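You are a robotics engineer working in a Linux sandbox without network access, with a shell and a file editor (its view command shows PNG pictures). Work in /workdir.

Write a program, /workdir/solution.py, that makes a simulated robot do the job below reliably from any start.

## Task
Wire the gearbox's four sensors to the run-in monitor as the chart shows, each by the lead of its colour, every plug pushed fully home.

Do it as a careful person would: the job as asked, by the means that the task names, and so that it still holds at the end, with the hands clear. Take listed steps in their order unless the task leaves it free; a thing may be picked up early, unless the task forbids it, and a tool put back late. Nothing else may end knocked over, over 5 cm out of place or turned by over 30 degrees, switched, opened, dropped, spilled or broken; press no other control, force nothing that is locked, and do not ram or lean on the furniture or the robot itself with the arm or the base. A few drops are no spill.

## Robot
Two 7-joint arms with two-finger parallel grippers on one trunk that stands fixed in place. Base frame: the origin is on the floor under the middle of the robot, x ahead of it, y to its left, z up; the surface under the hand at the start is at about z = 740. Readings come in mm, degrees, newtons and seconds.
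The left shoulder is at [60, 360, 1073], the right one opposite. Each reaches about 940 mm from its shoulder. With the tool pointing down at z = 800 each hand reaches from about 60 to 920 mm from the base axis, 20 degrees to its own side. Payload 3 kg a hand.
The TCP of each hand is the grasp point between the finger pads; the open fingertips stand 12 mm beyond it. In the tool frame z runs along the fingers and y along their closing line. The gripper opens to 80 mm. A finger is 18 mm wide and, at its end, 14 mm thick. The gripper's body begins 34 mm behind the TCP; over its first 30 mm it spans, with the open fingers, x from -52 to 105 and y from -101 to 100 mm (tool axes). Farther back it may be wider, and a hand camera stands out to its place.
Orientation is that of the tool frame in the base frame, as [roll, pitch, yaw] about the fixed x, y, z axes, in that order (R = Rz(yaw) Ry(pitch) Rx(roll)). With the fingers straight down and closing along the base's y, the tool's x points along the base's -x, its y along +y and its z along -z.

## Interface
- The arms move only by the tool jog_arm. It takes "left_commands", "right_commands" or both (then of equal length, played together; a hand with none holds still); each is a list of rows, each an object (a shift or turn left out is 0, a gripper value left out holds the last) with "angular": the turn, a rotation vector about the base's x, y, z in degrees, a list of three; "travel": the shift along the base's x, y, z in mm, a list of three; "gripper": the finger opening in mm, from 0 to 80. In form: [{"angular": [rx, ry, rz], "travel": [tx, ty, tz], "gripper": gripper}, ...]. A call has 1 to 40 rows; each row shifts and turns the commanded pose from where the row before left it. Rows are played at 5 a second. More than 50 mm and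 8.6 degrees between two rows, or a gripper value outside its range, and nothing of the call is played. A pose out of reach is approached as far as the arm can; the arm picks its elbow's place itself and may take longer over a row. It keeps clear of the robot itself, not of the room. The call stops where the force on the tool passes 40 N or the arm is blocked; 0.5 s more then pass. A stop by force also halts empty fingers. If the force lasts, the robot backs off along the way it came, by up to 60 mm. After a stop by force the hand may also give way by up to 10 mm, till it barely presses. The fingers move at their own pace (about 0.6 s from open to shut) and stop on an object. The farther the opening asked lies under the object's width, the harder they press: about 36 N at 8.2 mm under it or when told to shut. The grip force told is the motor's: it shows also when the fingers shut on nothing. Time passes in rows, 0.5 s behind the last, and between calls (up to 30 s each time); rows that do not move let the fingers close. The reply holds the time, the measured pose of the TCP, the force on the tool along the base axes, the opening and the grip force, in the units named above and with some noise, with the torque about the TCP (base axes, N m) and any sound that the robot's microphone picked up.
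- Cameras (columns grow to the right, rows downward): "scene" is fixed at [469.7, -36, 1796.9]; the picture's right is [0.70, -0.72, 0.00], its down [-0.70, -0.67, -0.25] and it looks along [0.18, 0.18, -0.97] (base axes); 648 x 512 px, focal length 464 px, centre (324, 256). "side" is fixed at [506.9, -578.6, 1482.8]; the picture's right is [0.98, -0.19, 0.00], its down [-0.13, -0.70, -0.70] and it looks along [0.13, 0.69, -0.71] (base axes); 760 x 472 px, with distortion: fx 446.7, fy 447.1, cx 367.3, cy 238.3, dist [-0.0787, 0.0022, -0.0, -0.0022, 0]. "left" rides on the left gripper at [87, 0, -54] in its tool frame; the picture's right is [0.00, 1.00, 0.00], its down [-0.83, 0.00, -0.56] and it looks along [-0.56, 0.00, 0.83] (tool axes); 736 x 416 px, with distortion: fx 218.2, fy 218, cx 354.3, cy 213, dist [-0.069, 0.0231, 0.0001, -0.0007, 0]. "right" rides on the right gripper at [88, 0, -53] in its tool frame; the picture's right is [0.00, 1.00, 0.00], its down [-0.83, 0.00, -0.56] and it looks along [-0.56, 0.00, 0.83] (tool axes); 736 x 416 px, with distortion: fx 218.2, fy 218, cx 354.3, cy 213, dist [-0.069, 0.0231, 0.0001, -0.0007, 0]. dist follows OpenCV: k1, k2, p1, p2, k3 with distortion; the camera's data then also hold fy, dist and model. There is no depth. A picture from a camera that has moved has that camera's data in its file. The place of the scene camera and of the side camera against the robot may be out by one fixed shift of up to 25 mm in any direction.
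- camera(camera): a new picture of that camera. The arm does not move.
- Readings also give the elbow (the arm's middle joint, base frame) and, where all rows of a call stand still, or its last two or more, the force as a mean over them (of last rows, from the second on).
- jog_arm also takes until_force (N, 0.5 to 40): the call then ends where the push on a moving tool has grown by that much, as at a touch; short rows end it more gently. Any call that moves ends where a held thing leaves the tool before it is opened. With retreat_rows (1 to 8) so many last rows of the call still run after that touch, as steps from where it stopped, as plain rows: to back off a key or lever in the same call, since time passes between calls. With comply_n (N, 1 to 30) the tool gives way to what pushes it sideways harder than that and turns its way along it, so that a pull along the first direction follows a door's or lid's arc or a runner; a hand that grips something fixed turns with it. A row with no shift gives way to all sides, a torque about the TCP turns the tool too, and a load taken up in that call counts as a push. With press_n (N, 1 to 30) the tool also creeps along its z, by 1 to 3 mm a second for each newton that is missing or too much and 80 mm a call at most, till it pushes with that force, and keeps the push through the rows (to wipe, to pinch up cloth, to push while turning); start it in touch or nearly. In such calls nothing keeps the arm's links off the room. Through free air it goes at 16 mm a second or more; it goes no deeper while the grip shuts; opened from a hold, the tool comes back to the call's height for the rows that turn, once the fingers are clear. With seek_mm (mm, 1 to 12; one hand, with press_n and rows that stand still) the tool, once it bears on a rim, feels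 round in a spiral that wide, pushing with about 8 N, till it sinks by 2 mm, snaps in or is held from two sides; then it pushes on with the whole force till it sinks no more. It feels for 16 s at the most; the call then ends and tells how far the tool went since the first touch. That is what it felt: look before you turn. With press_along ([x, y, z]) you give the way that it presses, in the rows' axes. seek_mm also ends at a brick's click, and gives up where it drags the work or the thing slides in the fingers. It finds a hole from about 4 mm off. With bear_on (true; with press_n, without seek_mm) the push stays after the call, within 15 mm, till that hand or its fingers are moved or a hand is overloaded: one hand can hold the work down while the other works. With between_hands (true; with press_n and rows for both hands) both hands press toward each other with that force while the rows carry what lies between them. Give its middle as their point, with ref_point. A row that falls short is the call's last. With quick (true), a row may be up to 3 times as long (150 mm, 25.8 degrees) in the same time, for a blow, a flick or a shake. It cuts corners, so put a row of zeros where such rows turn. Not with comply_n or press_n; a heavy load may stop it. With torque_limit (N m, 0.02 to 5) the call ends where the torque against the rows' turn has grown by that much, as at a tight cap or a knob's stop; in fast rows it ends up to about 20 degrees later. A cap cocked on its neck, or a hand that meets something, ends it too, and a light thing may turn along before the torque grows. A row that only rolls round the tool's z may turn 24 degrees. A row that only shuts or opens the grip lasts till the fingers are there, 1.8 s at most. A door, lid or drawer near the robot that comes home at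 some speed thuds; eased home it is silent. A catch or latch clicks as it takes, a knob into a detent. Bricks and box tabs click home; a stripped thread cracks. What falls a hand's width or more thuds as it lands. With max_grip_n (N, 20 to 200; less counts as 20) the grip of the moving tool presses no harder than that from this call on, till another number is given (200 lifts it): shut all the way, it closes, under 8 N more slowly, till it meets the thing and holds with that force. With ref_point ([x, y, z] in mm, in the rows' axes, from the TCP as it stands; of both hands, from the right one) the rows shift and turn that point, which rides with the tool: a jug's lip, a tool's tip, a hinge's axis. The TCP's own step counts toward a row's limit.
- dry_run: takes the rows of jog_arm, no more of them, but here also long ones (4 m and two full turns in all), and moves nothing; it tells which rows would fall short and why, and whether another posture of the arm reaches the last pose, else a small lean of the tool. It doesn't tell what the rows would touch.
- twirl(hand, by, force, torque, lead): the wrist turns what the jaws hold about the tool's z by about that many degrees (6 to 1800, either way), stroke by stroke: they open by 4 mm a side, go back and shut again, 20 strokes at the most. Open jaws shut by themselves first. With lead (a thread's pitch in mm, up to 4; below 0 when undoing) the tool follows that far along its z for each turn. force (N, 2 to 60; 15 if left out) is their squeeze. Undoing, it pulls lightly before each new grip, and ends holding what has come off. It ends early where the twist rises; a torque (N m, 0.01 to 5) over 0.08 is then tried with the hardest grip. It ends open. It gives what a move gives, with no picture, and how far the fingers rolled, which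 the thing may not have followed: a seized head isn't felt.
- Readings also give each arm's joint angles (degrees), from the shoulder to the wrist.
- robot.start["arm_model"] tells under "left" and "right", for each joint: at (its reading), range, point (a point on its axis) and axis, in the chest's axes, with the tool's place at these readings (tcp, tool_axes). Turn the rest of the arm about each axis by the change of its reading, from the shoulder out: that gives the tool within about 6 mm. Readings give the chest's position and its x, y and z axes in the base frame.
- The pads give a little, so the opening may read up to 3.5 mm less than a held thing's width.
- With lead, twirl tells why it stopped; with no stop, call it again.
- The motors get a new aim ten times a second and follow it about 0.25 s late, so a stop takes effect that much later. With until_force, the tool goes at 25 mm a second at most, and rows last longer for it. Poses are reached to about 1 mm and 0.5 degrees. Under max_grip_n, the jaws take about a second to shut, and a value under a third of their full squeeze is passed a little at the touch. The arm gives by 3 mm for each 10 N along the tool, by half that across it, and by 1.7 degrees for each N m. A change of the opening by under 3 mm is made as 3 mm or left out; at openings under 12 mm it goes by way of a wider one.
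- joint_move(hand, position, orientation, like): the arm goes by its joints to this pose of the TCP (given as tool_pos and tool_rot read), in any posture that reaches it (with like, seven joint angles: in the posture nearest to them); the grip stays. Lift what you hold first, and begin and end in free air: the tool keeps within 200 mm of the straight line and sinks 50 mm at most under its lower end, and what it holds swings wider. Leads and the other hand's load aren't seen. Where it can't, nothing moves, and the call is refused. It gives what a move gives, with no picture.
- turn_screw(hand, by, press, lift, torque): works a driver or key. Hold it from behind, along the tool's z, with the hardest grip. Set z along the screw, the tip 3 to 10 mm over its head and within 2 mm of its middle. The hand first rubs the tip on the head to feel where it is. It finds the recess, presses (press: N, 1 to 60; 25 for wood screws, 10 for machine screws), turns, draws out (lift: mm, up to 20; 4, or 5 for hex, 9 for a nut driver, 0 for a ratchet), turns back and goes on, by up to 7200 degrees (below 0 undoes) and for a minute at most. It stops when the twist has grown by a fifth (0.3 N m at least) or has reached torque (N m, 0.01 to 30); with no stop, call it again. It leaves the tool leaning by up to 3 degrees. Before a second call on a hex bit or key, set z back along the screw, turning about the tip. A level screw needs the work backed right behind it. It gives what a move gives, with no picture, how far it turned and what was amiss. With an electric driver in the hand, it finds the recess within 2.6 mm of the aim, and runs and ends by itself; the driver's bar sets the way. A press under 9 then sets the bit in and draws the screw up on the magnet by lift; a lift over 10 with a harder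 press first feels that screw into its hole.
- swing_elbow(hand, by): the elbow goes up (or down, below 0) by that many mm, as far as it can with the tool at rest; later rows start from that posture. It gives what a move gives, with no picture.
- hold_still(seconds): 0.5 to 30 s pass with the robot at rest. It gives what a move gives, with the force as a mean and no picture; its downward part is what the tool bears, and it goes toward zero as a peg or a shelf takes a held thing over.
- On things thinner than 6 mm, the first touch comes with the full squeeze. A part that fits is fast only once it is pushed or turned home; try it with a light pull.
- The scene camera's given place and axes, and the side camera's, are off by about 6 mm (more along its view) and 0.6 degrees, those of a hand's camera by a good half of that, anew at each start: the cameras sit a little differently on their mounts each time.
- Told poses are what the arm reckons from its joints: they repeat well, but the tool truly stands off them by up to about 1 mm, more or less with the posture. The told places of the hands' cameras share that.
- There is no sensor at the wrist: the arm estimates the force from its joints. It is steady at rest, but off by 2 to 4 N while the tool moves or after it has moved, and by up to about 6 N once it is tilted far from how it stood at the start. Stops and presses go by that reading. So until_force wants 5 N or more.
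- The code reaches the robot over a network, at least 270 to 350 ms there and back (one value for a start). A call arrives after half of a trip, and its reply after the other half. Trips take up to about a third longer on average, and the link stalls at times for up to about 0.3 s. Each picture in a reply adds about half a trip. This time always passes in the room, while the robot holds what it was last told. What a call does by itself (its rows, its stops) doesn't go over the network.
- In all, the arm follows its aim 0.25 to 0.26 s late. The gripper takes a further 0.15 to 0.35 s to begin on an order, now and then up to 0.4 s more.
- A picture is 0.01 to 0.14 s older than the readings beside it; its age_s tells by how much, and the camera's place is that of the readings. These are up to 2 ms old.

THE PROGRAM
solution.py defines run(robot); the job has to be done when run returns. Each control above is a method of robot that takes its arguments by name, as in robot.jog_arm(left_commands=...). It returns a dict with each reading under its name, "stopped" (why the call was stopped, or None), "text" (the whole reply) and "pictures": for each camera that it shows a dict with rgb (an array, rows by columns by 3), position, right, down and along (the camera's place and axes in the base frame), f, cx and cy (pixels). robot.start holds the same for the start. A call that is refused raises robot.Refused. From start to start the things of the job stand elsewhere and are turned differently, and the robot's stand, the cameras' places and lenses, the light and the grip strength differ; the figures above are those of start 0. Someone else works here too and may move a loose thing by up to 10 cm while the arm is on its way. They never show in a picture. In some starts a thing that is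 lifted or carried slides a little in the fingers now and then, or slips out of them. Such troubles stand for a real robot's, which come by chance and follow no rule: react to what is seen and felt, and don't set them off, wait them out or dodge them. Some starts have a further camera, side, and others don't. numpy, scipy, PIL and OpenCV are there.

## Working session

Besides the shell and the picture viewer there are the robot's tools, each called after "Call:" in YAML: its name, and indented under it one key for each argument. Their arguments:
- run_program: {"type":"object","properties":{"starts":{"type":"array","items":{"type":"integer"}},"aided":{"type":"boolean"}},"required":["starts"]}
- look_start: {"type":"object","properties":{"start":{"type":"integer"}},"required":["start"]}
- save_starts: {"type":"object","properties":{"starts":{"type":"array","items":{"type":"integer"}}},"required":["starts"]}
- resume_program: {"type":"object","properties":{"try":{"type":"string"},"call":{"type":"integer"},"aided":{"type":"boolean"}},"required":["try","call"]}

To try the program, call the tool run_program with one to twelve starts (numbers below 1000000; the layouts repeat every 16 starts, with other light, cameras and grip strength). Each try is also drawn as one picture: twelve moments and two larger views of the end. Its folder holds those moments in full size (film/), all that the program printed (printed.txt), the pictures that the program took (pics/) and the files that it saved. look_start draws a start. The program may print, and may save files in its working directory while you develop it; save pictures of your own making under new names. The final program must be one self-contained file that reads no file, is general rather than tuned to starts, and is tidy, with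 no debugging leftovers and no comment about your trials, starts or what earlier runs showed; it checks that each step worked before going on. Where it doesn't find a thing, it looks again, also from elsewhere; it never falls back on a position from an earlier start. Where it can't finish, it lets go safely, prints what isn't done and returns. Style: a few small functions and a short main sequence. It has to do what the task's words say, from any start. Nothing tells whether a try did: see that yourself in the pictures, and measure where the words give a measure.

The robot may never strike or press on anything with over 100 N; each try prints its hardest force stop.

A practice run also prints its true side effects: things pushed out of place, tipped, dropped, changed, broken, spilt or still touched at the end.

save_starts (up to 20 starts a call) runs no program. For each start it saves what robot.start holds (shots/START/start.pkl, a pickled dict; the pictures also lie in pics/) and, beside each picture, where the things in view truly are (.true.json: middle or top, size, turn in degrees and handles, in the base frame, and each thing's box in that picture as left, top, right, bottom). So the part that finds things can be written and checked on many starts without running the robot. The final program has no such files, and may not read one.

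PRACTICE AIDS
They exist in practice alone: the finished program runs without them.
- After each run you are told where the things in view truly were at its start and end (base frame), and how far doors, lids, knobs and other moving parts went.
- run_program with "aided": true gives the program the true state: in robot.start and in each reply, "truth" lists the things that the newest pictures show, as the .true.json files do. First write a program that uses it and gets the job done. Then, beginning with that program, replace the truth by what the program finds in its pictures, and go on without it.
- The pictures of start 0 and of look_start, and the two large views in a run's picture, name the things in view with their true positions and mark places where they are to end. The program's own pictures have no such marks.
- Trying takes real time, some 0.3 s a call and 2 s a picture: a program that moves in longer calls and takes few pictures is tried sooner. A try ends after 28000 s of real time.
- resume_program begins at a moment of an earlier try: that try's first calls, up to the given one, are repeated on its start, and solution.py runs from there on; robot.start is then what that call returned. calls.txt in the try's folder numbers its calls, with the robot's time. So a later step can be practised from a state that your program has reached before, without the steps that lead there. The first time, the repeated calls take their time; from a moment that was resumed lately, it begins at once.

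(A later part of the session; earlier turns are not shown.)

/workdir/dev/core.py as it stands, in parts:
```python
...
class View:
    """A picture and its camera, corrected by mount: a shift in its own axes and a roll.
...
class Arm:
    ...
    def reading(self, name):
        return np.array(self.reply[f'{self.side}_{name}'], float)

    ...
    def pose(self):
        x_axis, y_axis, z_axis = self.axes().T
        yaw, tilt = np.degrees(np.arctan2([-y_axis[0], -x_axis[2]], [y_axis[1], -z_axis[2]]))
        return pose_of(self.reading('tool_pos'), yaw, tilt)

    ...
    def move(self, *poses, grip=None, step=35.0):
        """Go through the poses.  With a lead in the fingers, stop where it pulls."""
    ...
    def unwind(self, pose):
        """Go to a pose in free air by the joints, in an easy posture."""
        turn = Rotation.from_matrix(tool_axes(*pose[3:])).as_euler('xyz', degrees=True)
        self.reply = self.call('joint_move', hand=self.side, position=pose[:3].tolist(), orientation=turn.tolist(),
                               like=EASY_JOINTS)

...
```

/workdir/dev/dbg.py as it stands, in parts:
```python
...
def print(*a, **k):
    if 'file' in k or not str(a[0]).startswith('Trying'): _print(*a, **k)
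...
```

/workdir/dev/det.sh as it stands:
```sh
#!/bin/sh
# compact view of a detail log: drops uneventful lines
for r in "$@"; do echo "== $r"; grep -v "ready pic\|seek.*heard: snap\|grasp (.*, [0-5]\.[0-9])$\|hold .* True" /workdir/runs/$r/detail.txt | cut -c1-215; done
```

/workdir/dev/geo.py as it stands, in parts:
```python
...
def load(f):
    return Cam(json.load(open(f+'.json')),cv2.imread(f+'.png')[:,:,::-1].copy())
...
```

Call:
run_program:
  starts: [72,73,74,75,76,77,78,79,68,71,82,86]
  aided: false

```text
start 72: the program ran to its end; ended at 1071 s after 435 calls; force stops 2, the hardest at 46 N; side effects: none; picture: runs/024_start72/film.png
truly, at the start (base frame, mm): red lead middle [548.0, -101.0, 743.0]; red plug middle [503.0, 178.0, 747.0], turned 7.0 degrees; red plug middle [603.0, -379.0, 747.0], turned 10.0 degrees; blue lead middle [524.0, 45.0, 743.0]; blue plug middle [536.0, 326.0, 747.0], turned -3.0 degrees; blue plug middle [512.0, -232.0, 747.0], turned 13.0 degrees; yellow lead middle [345.0, -82.0, 743.0]; yellow plug middle [310.0, 190.0, 747.0], turned -5.0 degrees; yellow plug middle [402.0, -355.0, 747.0], turned 8.0 degrees; green lead middle [331.0, -14.0, 743.0]; green plug middle [352.0, 270.0, 747.0], turned -4.0 degrees; green plug middle [304.0, -297.0, 747.0], turned -5.0 degrees
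truly, at the end (base frame, mm): red lead middle [493.0, 15.0, 763.0]; red plug middle [570.0, 240.0, 786.0], turned 90.0 degrees; red plug middle [570.0, -186.0, 786.0], turned 90.0 degrees; blue lead middle [438.0, 52.0, 757.0]; blue plug middle [570.0, 180.0, 786.0], turned -90.0 degrees; blue plug middle [569.0, -82.0, 785.0], turned 95.0 degrees; yellow lead middle [452.0, -55.0, 760.0]; yellow plug middle [570.0, 120.0, 785.0], turned -85.0 degrees; yellow plug middle [570.0, -238.0, 786.0], turned 90.0 degrees; green lead middle [430.0, -22.0, 758.0]; green plug middle [569.0, 60.0, 786.0], turned -88.0 degrees; green plug middle [570.0, -134.0, 785.0], turned 94.0 degrees
All eight plugs are home.
bm rg:move rm T rm m gg yg rm T rm T rm nosnap rm rg T T bg m gm bg ym

start 73: the program ran to its end; ended at 789 s after 339 calls; force stops 0; side effects: none; picture: runs/024_start73/film.png
truly, at the start (base frame, mm): red lead middle [657.0, 106.0, 743.0]; red plug middle [642.0, 390.0, 747.0], turned 4.0 degrees; red plug middle [672.0, -179.0, 747.0], turned 4.0 degrees; blue lead middle [607.0, 39.0, 743.0]; blue plug middle [599.0, 323.0, 747.0], turned 2.0 degrees; blue plug middle [615.0, -246.0, 747.0], turned 2.0 degrees; yellow lead middle [456.0, -27.0, 743.0]; yellow plug middle [508.0, 253.0, 747.0], turned -10.0 degrees; yellow plug middle [404.0, -307.0, 747.0], turned -10.0 degrees; green lead middle [533.0, 207.0, 743.0]; green plug middle [562.0, 490.0, 747.0], turned -5.0 degrees; green plug middle [505.0, -76.0, 747.0], turned -5.0 degrees
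truly, at the end (base frame, mm): red lead middle [578.0, 130.0, 757.0]; red plug middle [670.0, 340.0, 786.0], turned -89.0 degrees; red plug middle [669.0, -85.0, 785.0], turned 93.0 degrees; blue lead middle [560.0, 95.0, 760.0]; blue plug middle [670.0, 280.0, 786.0], turned -90.0 degrees; blue plug middle [670.0, 18.0, 786.0], turned 91.0 degrees; yellow lead middle [553.0, 45.0, 759.0]; yellow plug middle [670.0, 220.0, 786.0], turned -88.0 degrees; yellow plug middle [670.0, -138.0, 786.0], turned 91.0 degrees; green lead middle [588.0, 118.0, 766.0]; green plug middle [670.0, 160.0, 786.0], turned 91.0 degrees; green plug middle [670.0, -34.0, 786.0], turned 91.0 degrees
All eight plugs are home.
rm:drag gm:move bg:move rg:move rm bm gm rg ym yg gg bg

start 74: the program ran to its end; ended at 692 s after 295 calls; force stops 0; side effects: none; picture: runs/024_start74/film.png
truly, at the start (base frame, mm): red lead middle [654.0, 82.0, 743.0]; red plug middle [612.0, 364.0, 747.0], turned 9.0 degrees; red plug middle [696.0, -199.0, 747.0], turned 9.0 degrees; blue lead middle [593.0, 207.0, 743.0]; blue plug middle [581.0, 492.0, 747.0], turned 3.0 degrees; blue plug middle [604.0, -77.0, 747.0], turned 3.0 degrees; yellow lead middle [507.0, 17.0, 743.0]; yellow plug middle [520.0, 301.0, 747.0], turned -2.0 degrees; yellow plug middle [495.0, -268.0, 747.0], turned -2.0 degrees; green lead middle [470.0, 115.0, 743.0]; green plug middle [415.0, 394.0, 747.0], turned 12.0 degrees; green plug middle [527.0, -163.0, 747.0], turned 9.0 degrees
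truly, at the end (base frame, mm): red lead middle [579.0, 174.0, 759.0]; red plug middle [670.0, 390.0, 786.0], turned -90.0 degrees; red plug middle [670.0, -36.0, 786.0], turned 89.0 degrees; blue lead middle [536.0, 200.0, 756.0]; blue plug middle [670.0, 330.0, 786.0], turned -89.0 degrees; blue plug middle [670.0, 68.0, 786.0], turned 91.0 degrees; yellow lead middle [554.0, 93.0, 757.0]; yellow plug middle [669.0, 269.0, 786.0], turned -89.0 degrees; yellow plug middle [670.0, -88.0, 786.0], turned 91.0 degrees; green lead middle [538.0, 126.0, 759.0]; green plug middle [670.0, 210.0, 786.0], turned -89.0 degrees; green plug middle [670.0, 16.0, 786.0], turned 89.0 degrees
All eight plugs are home.
bm rm m gg rm ym yg rg m bg rg gm

start 75: the program ran to its end; ended at 1991 s after 736 calls; force stops 0; side effects: none; picture: runs/024_start75/film.png
truly, at the start (base frame, mm): red lead middle [581.0, 63.0, 743.0]; red plug middle [584.0, 348.0, 747.0], turned 0.0 degrees; red plug middle [578.0, -221.0, 747.0], turned 0.0 degrees; blue lead middle [480.0, 27.0, 743.0]; blue plug middle [539.0, 303.0, 747.0], turned -7.0 degrees; blue plug middle [439.0, -254.0, 747.0], turned -11.0 degrees; yellow lead middle [495.0, 95.0, 743.0]; yellow plug middle [483.0, 377.0, 747.0], turned 3.0 degrees; yellow plug middle [506.0, -187.0, 747.0], turned 2.0 degrees; green lead middle [361.0, 40.0, 743.0]; green plug middle [366.0, 324.0, 747.0], turned -1.0 degrees; green plug middle [356.0, -245.0, 747.0], turned -1.0 degrees
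truly, at the end (base frame, mm): red lead middle [522.0, 128.0, 761.0]; red plug middle [620.0, 340.0, 786.0], turned -90.0 degrees; red plug middle [619.0, -86.0, 785.0], turned 94.0 degrees; blue lead middle [503.0, 111.0, 757.0]; blue plug middle [620.0, 279.0, 786.0], turned -87.0 degrees; blue plug middle [620.0, 18.0, 786.0], turned 91.0 degrees; yellow lead middle [522.0, 69.0, 757.0]; yellow plug middle [620.0, 220.0, 786.0], turned -89.0 degrees; yellow plug middle [620.0, -138.0, 786.0], turned -91.0 degrees; green lead middle [480.0, 74.0, 759.0]; green plug middle [620.0, 160.0, 786.0], turned -89.0 degrees; green plug middle [620.0, -34.0, 786.0], turned 90.0 degrees
All eight plugs are home.
rg:move rm gg yg nosnap yg nosnap yg nosnap yg nosnap yg nosnap yg nosnap yg nosnap yg m yg m yg nosnap yg nosnap yg nosnap yg nosnap yg ym bm bg rg gm

start 76: the program ran to its end; ended at 663 s after 275 calls; force stops 0; side effects: none; picture: runs/024_start76/film.png
truly, at the start (base frame, mm): red lead middle [561.0, 48.0, 743.0]; red plug middle [578.0, 332.0, 747.0], turned -3.0 degrees; red plug middle [542.0, -236.0, 747.0], turned -3.0 degrees; blue lead middle [548.0, 215.0, 743.0]; blue plug middle [581.0, 498.0, 747.0], turned -6.0 degrees; blue plug middle [517.0, -68.0, 747.0], turned -6.0 degrees; yellow lead middle [498.0, 119.0, 743.0]; yellow plug middle [509.0, 403.0, 747.0], turned -2.0 degrees; yellow plug middle [488.0, -166.0, 747.0], turned -2.0 degrees; green lead middle [385.0, 162.0, 743.0]; green plug middle [363.0, 446.0, 747.0], turned 5.0 degrees; green plug middle [406.0, -121.0, 747.0], turned 5.0 degrees
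truly, at the end (base frame, mm): red lead middle [529.0, 175.0, 760.0]; red plug middle [620.0, 390.0, 786.0], turned -90.0 degrees; red plug middle [620.0, -36.0, 786.0], turned 91.0 degrees; blue lead middle [507.0, 217.0, 759.0]; blue plug middle [620.0, 330.0, 786.0], turned -89.0 degrees; blue plug middle [620.0, 68.0, 786.0], turned 91.0 degrees; yellow lead middle [511.0, 112.0, 755.0]; yellow plug middle [619.0, 270.0, 785.0], turned -85.0 degrees; yellow plug middle [619.0, -88.0, 785.0], turned 95.0 degrees; green lead middle [479.0, 114.0, 758.0]; green plug middle [620.0, 210.0, 786.0], turned -90.0 degrees; green plug middle [620.0, 16.0, 786.0], turned 91.0 degrees
All eight plugs are home.
rg:move bg bm rm yg rg gm gg ym

start 77: the program ran to its end; ended at 740 s after 317 calls; force stops 0; side effects: none; picture: runs/024_start77/film.png
truly, at the start (base frame, mm): red lead middle [576.0, -119.0, 743.0]; red plug middle [550.0, 164.0, 747.0], turned 6.0 degrees; red plug middle [602.0, -403.0, 747.0], turned 6.0 degrees; blue lead middle [677.0, 99.0, 743.0]; blue plug middle [693.0, 383.0, 747.0], turned -6.0 degrees; blue plug middle [664.0, -186.0, 747.0], turned -2.0 degrees; yellow lead middle [635.0, -112.0, 743.0]; yellow plug middle [658.0, 161.0, 747.0], turned -21.0 degrees; yellow plug middle [649.0, -394.0, 747.0], turned 3.0 degrees; green lead middle [605.0, -28.0, 743.0]; green plug middle [605.0, 253.0, 747.0], turned -8.0 degrees; green plug middle [615.0, -311.0, 747.0], turned 1.0 degrees
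truly, at the end (base frame, mm): red lead middle [578.0, 16.0, 758.0]; red plug middle [670.0, 240.0, 786.0], turned -90.0 degrees; red plug middle [670.0, -186.0, 786.0], turned 91.0 degrees; blue lead middle [535.0, 61.0, 757.0]; blue plug middle [670.0, 180.0, 786.0], turned -89.0 degrees; blue plug middle [669.0, -82.0, 785.0], turned 99.0 degrees; yellow lead middle [565.0, -63.0, 757.0]; yellow plug middle [670.0, 120.0, 786.0], turned -91.0 degrees; yellow plug middle [670.0, -238.0, 786.0], turned 91.0 degrees; green lead middle [559.0, -42.0, 759.0]; green plug middle [670.0, 60.0, 786.0], turned -89.0 degrees; green plug middle [670.0, -134.0, 786.0], turned 90.0 degrees
All eight plugs are home.
bm:drag yg:move bm:move ym gg rm rg yg bg bm gm

start 78: the program ran to its end; ended at 629 s after 271 calls; force stops 0; side effects: none; picture: runs/024_start78/film.png
truly, at the start (base frame, mm): red lead middle [701.0, -26.0, 743.0]; red plug middle [738.0, 257.0, 747.0], turned -7.0 degrees; red plug middle [665.0, -308.0, 747.0], turned -7.0 degrees; blue lead middle [609.0, -48.0, 743.0]; blue plug middle [551.0, 220.0, 747.0], turned 38.0 degrees; blue plug middle [575.0, -327.0, 747.0], turned -9.0 degrees; yellow lead middle [664.0, 99.0, 743.0]; yellow plug middle [690.0, 383.0, 747.0], turned -2.0 degrees; yellow plug middle [635.0, -185.0, 747.0], turned -5.0 degrees; green lead middle [597.0, 126.0, 743.0]; green plug middle [624.0, 409.0, 747.0], turned -5.0 degrees; green plug middle [571.0, -158.0, 747.0], turned -5.0 degrees
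truly, at the end (base frame, mm): red lead middle [675.0, 79.0, 760.0]; red plug middle [770.0, 290.0, 786.0], turned -90.0 degrees; red plug middle [770.0, -136.0, 786.0], turned 90.0 degrees; blue lead middle [641.0, 69.0, 758.0]; blue plug middle [770.0, 229.0, 785.0], turned -90.0 degrees; blue plug middle [770.0, -32.0, 786.0], turned 91.0 degrees; yellow lead middle [677.0, 28.0, 761.0]; yellow plug middle [770.0, 170.0, 786.0], turned -90.0 degrees; yellow plug middle [770.0, -188.0, 786.0], turned -90.0 degrees; green lead middle [637.0, 37.0, 761.0]; green plug middle [770.0, 110.0, 786.0], turned -89.0 degrees; green plug middle [770.0, -84.0, 786.0], turned 90.0 degrees
All eight plugs are home.
rg:move bm bg yg gg gm ym rm rg

start 79: the program ran to its end; ended at 41 s after 28 calls; force stops 0; side effects: none; picture: runs/024_start79/film.png
truly, at the start (base frame, mm): red lead middle [582.0, 16.0, 743.0]; red plug middle [583.0, 299.0, 747.0], turned 12.0 degrees; red plug middle [574.0, -268.0, 747.0], turned 0.0 degrees; blue lead middle [504.0, -31.0, 743.0]; blue plug middle [578.0, 222.0, 747.0], turned -32.0 degrees; blue plug middle [502.0, -307.0, 747.0], turned 1.0 degrees; yellow lead middle [498.0, 89.0, 743.0]; yellow plug middle [518.0, 368.0, 747.0], turned -7.0 degrees; yellow plug middle [471.0, -187.0, 747.0], turned 6.0 degrees; green lead middle [417.0, 67.0, 743.0]; green plug middle [412.0, 352.0, 747.0], turned 1.0 degrees; green plug middle [422.0, -218.0, 747.0], turned 1.0 degrees
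truly, at the end (base frame, mm): red lead middle [582.0, 16.0, 743.0]; red plug middle [583.0, 299.0, 747.0], turned 12.0 degrees; red plug middle [574.0, -268.0, 747.0], turned 0.0 degrees; blue lead middle [504.0, -31.0, 743.0]; blue plug middle [578.0, 222.0, 747.0], turned -32.0 degrees; blue plug middle [502.0, -307.0, 747.0], turned 1.0 degrees; yellow lead middle [498.0, 89.0, 743.0]; yellow plug middle [518.0, 368.0, 747.0], turned -7.0 degrees; yellow plug middle [471.0, -187.0, 747.0], turned 6.0 degrees; green lead middle [417.0, 67.0, 743.0]; green plug middle [412.0, 352.0, 747.0], turned 1.0 degrees; green plug middle [422.0, -218.0, 747.0], turned 1.0 degrees
Not done: no lead is plugged in, because the monitor is not seen.
T T T T

start 68: the program ran to its end; ended at 1273 s after 505 calls; force stops 0; side effects: none; picture: runs/024_start68/film.png
truly, at the start (base frame, mm): red lead middle [480.0, -106.0, 743.0]; red plug middle [450.0, 177.0, 747.0], turned 6.0 degrees; red plug middle [509.0, -389.0, 747.0], turned 6.0 degrees; blue lead middle [561.0, -22.0, 743.0]; blue plug middle [521.0, 246.0, 747.0], turned -6.0 degrees; blue plug middle [544.0, -285.0, 747.0], turned -24.0 degrees; yellow lead middle [547.0, 101.0, 743.0]; yellow plug middle [581.0, 383.0, 747.0], turned -7.0 degrees; yellow plug middle [508.0, -181.0, 747.0], turned -7.0 degrees; green lead middle [428.0, -7.0, 743.0]; green plug middle [425.0, 278.0, 747.0], turned 1.0 degrees; green plug middle [431.0, -291.0, 747.0], turned 1.0 degrees
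truly, at the end (base frame, mm): red lead middle [522.0, 27.0, 768.0]; red plug middle [620.0, 241.0, 786.0], turned -91.0 degrees; red plug middle [620.0, -186.0, 786.0], turned 91.0 degrees; blue lead middle [490.0, 61.0, 757.0]; blue plug middle [620.0, 180.0, 786.0], turned -89.0 degrees; blue plug middle [620.0, -82.0, 786.0], turned 92.0 degrees; yellow lead middle [511.0, -40.0, 758.0]; yellow plug middle [620.0, 120.0, 786.0], turned -89.0 degrees; yellow plug middle [620.0, -238.0, 786.0], turned -93.0 degrees; green lead middle [481.0, -24.0, 759.0]; green plug middle [620.0, 60.0, 786.0], turned -89.0 degrees; green plug middle [620.0, -134.0, 786.0], turned 92.0 degrees
All eight plugs are home.
rg:move yg bg bm m bm ym gg gm rm rg T rg nosnap rg T rg T rg T rg T rg

start 71: the program ran to its end; ended at 1156 s after 473 calls; force stops 4, the hardest at 43 N; side effects: none; picture: runs/024_start71/film.png
truly, at the start (base frame, mm): red lead middle [774.0, 85.0, 743.0]; red plug middle [752.0, 369.0, 747.0], turned 5.0 degrees; red plug middle [795.0, -199.0, 747.0], turned 5.0 degrees; blue lead middle [683.0, 98.0, 743.0]; blue plug middle [725.0, 376.0, 747.0], turned -10.0 degrees; blue plug middle [663.0, -185.0, 747.0], turned -5.0 degrees; yellow lead middle [694.0, 253.0, 743.0]; yellow plug middle [632.0, 530.0, 747.0], turned 13.0 degrees; yellow plug middle [757.0, -25.0, 747.0], turned 13.0 degrees; green lead middle [552.0, 232.0, 743.0]; green plug middle [495.0, 511.0, 747.0], turned 12.0 degrees; green plug middle [610.0, -46.0, 747.0], turned 12.0 degrees
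truly, at the end (base frame, mm): red lead middle [672.0, 228.0, 763.0]; red plug middle [770.0, 439.0, 786.0], turned -89.0 degrees; red plug middle [770.0, 14.0, 786.0], turned -93.0 degrees; blue lead middle [706.0, 303.0, 758.0]; blue plug middle [770.0, 380.0, 785.0], turned -85.0 degrees; blue plug middle [770.0, 118.0, 786.0], turned 91.0 degrees; yellow lead middle [655.0, 147.0, 757.0]; yellow plug middle [770.0, 320.0, 785.0], turned -85.0 degrees; yellow plug middle [769.0, -38.0, 787.0], turned 80.0 degrees; green lead middle [631.0, 166.0, 756.0]; green plug middle [770.0, 260.0, 786.0], turned -87.0 degrees; green plug middle [770.0, 66.0, 786.0], turned 92.0 degrees
All eight plugs are home.
T bg:move rg:drag ym:move rg:move yg bm gg bg gm m gm rm rg nosnap rg ym T ym nosnap ym

start 82: the program ran to its end; ended at 40 s after 28 calls; force stops 0; side effects: none; picture: runs/024_start82/film.png
truly, at the start (base frame, mm): red lead middle [558.0, -93.0, 743.0]; red plug middle [555.0, 189.0, 747.0], turned -1.0 degrees; red plug middle [560.0, -376.0, 747.0], turned 1.0 degrees; blue lead middle [619.0, -8.0, 743.0]; blue plug middle [603.0, 276.0, 747.0], turned 4.0 degrees; blue plug middle [634.0, -293.0, 747.0], turned 4.0 degrees; yellow lead middle [567.0, 86.0, 743.0]; yellow plug middle [597.0, 366.0, 747.0], turned -5.0 degrees; yellow plug middle [528.0, -191.0, 747.0], turned 0.0 degrees; green lead middle [453.0, -119.0, 743.0]; green plug middle [445.0, 166.0, 747.0], turned 2.0 degrees; green plug middle [462.0, -403.0, 747.0], turned 2.0 degrees
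truly, at the end (base frame, mm): red lead middle [558.0, -93.0, 743.0]; red plug middle [555.0, 189.0, 747.0], turned -1.0 degrees; red plug middle [560.0, -376.0, 747.0], turned 1.0 degrees; blue lead middle [619.0, -8.0, 743.0]; blue plug middle [603.0, 276.0, 747.0], turned 4.0 degrees; blue plug middle [634.0, -293.0, 747.0], turned 4.0 degrees; yellow lead middle [567.0, 86.0, 743.0]; yellow plug middle [597.0, 366.0, 747.0], turned -5.0 degrees; yellow plug middle [528.0, -191.0, 747.0], turned 0.0 degrees; green lead middle [453.0, -119.0, 743.0]; green plug middle [445.0, 166.0, 747.0], turned 2.0 degrees; green plug middle [462.0, -403.0, 747.0], turned 2.0 degrees
Not done: no lead is plugged in, because the monitor is not seen.
T T T T

start 86: the program ran to its end; ended at 874 s after 369 calls; force stops 3, the hardest at 42 N; side effects: none; picture: runs/024_start86/film.png
truly, at the start (base frame, mm): red lead middle [719.0, -28.0, 743.0]; red plug middle [741.0, 255.0, 747.0], turned 2.0 degrees; red plug middle [693.0, -310.0, 747.0], turned 4.0 degrees; blue lead middle [688.0, 66.0, 743.0]; blue plug middle [716.0, 349.0, 747.0], turned -6.0 degrees; blue plug middle [673.0, -218.0, 747.0], turned -2.0 degrees; yellow lead middle [690.0, 69.0, 744.0]; yellow plug middle [654.0, 347.0, 747.0], turned 4.0 degrees; yellow plug middle [735.0, -210.0, 747.0], turned 9.0 degrees; green lead middle [711.0, 195.0, 743.0]; green plug middle [658.0, 470.0, 747.0], turned 11.0 degrees; green plug middle [762.0, -77.0, 747.0], turned -11.0 degrees
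truly, at the end (base frame, mm): red lead middle [676.0, 123.0, 758.0]; red plug middle [769.0, 340.0, 785.0], turned -83.0 degrees; red plug middle [770.0, -86.0, 786.0], turned 98.0 degrees; blue lead middle [668.0, 110.0, 760.0]; blue plug middle [770.0, 280.0, 786.0], turned -91.0 degrees; blue plug middle [770.0, 18.0, 786.0], turned 89.0 degrees; yellow lead middle [667.0, 64.0, 756.0]; yellow plug middle [769.0, 220.0, 785.0], turned -85.0 degrees; yellow plug middle [770.0, -138.0, 786.0], turned 91.0 degrees; green lead middle [665.0, 124.0, 763.0]; green plug middle [770.0, 160.0, 786.0], turned -91.0 degrees; green plug middle [770.0, -34.0, 785.0], turned 94.0 degrees
All eight plugs are home.
T gm:drag rg:move gm ym gg bg:move yg bm m rm m rm rg bm bg
```

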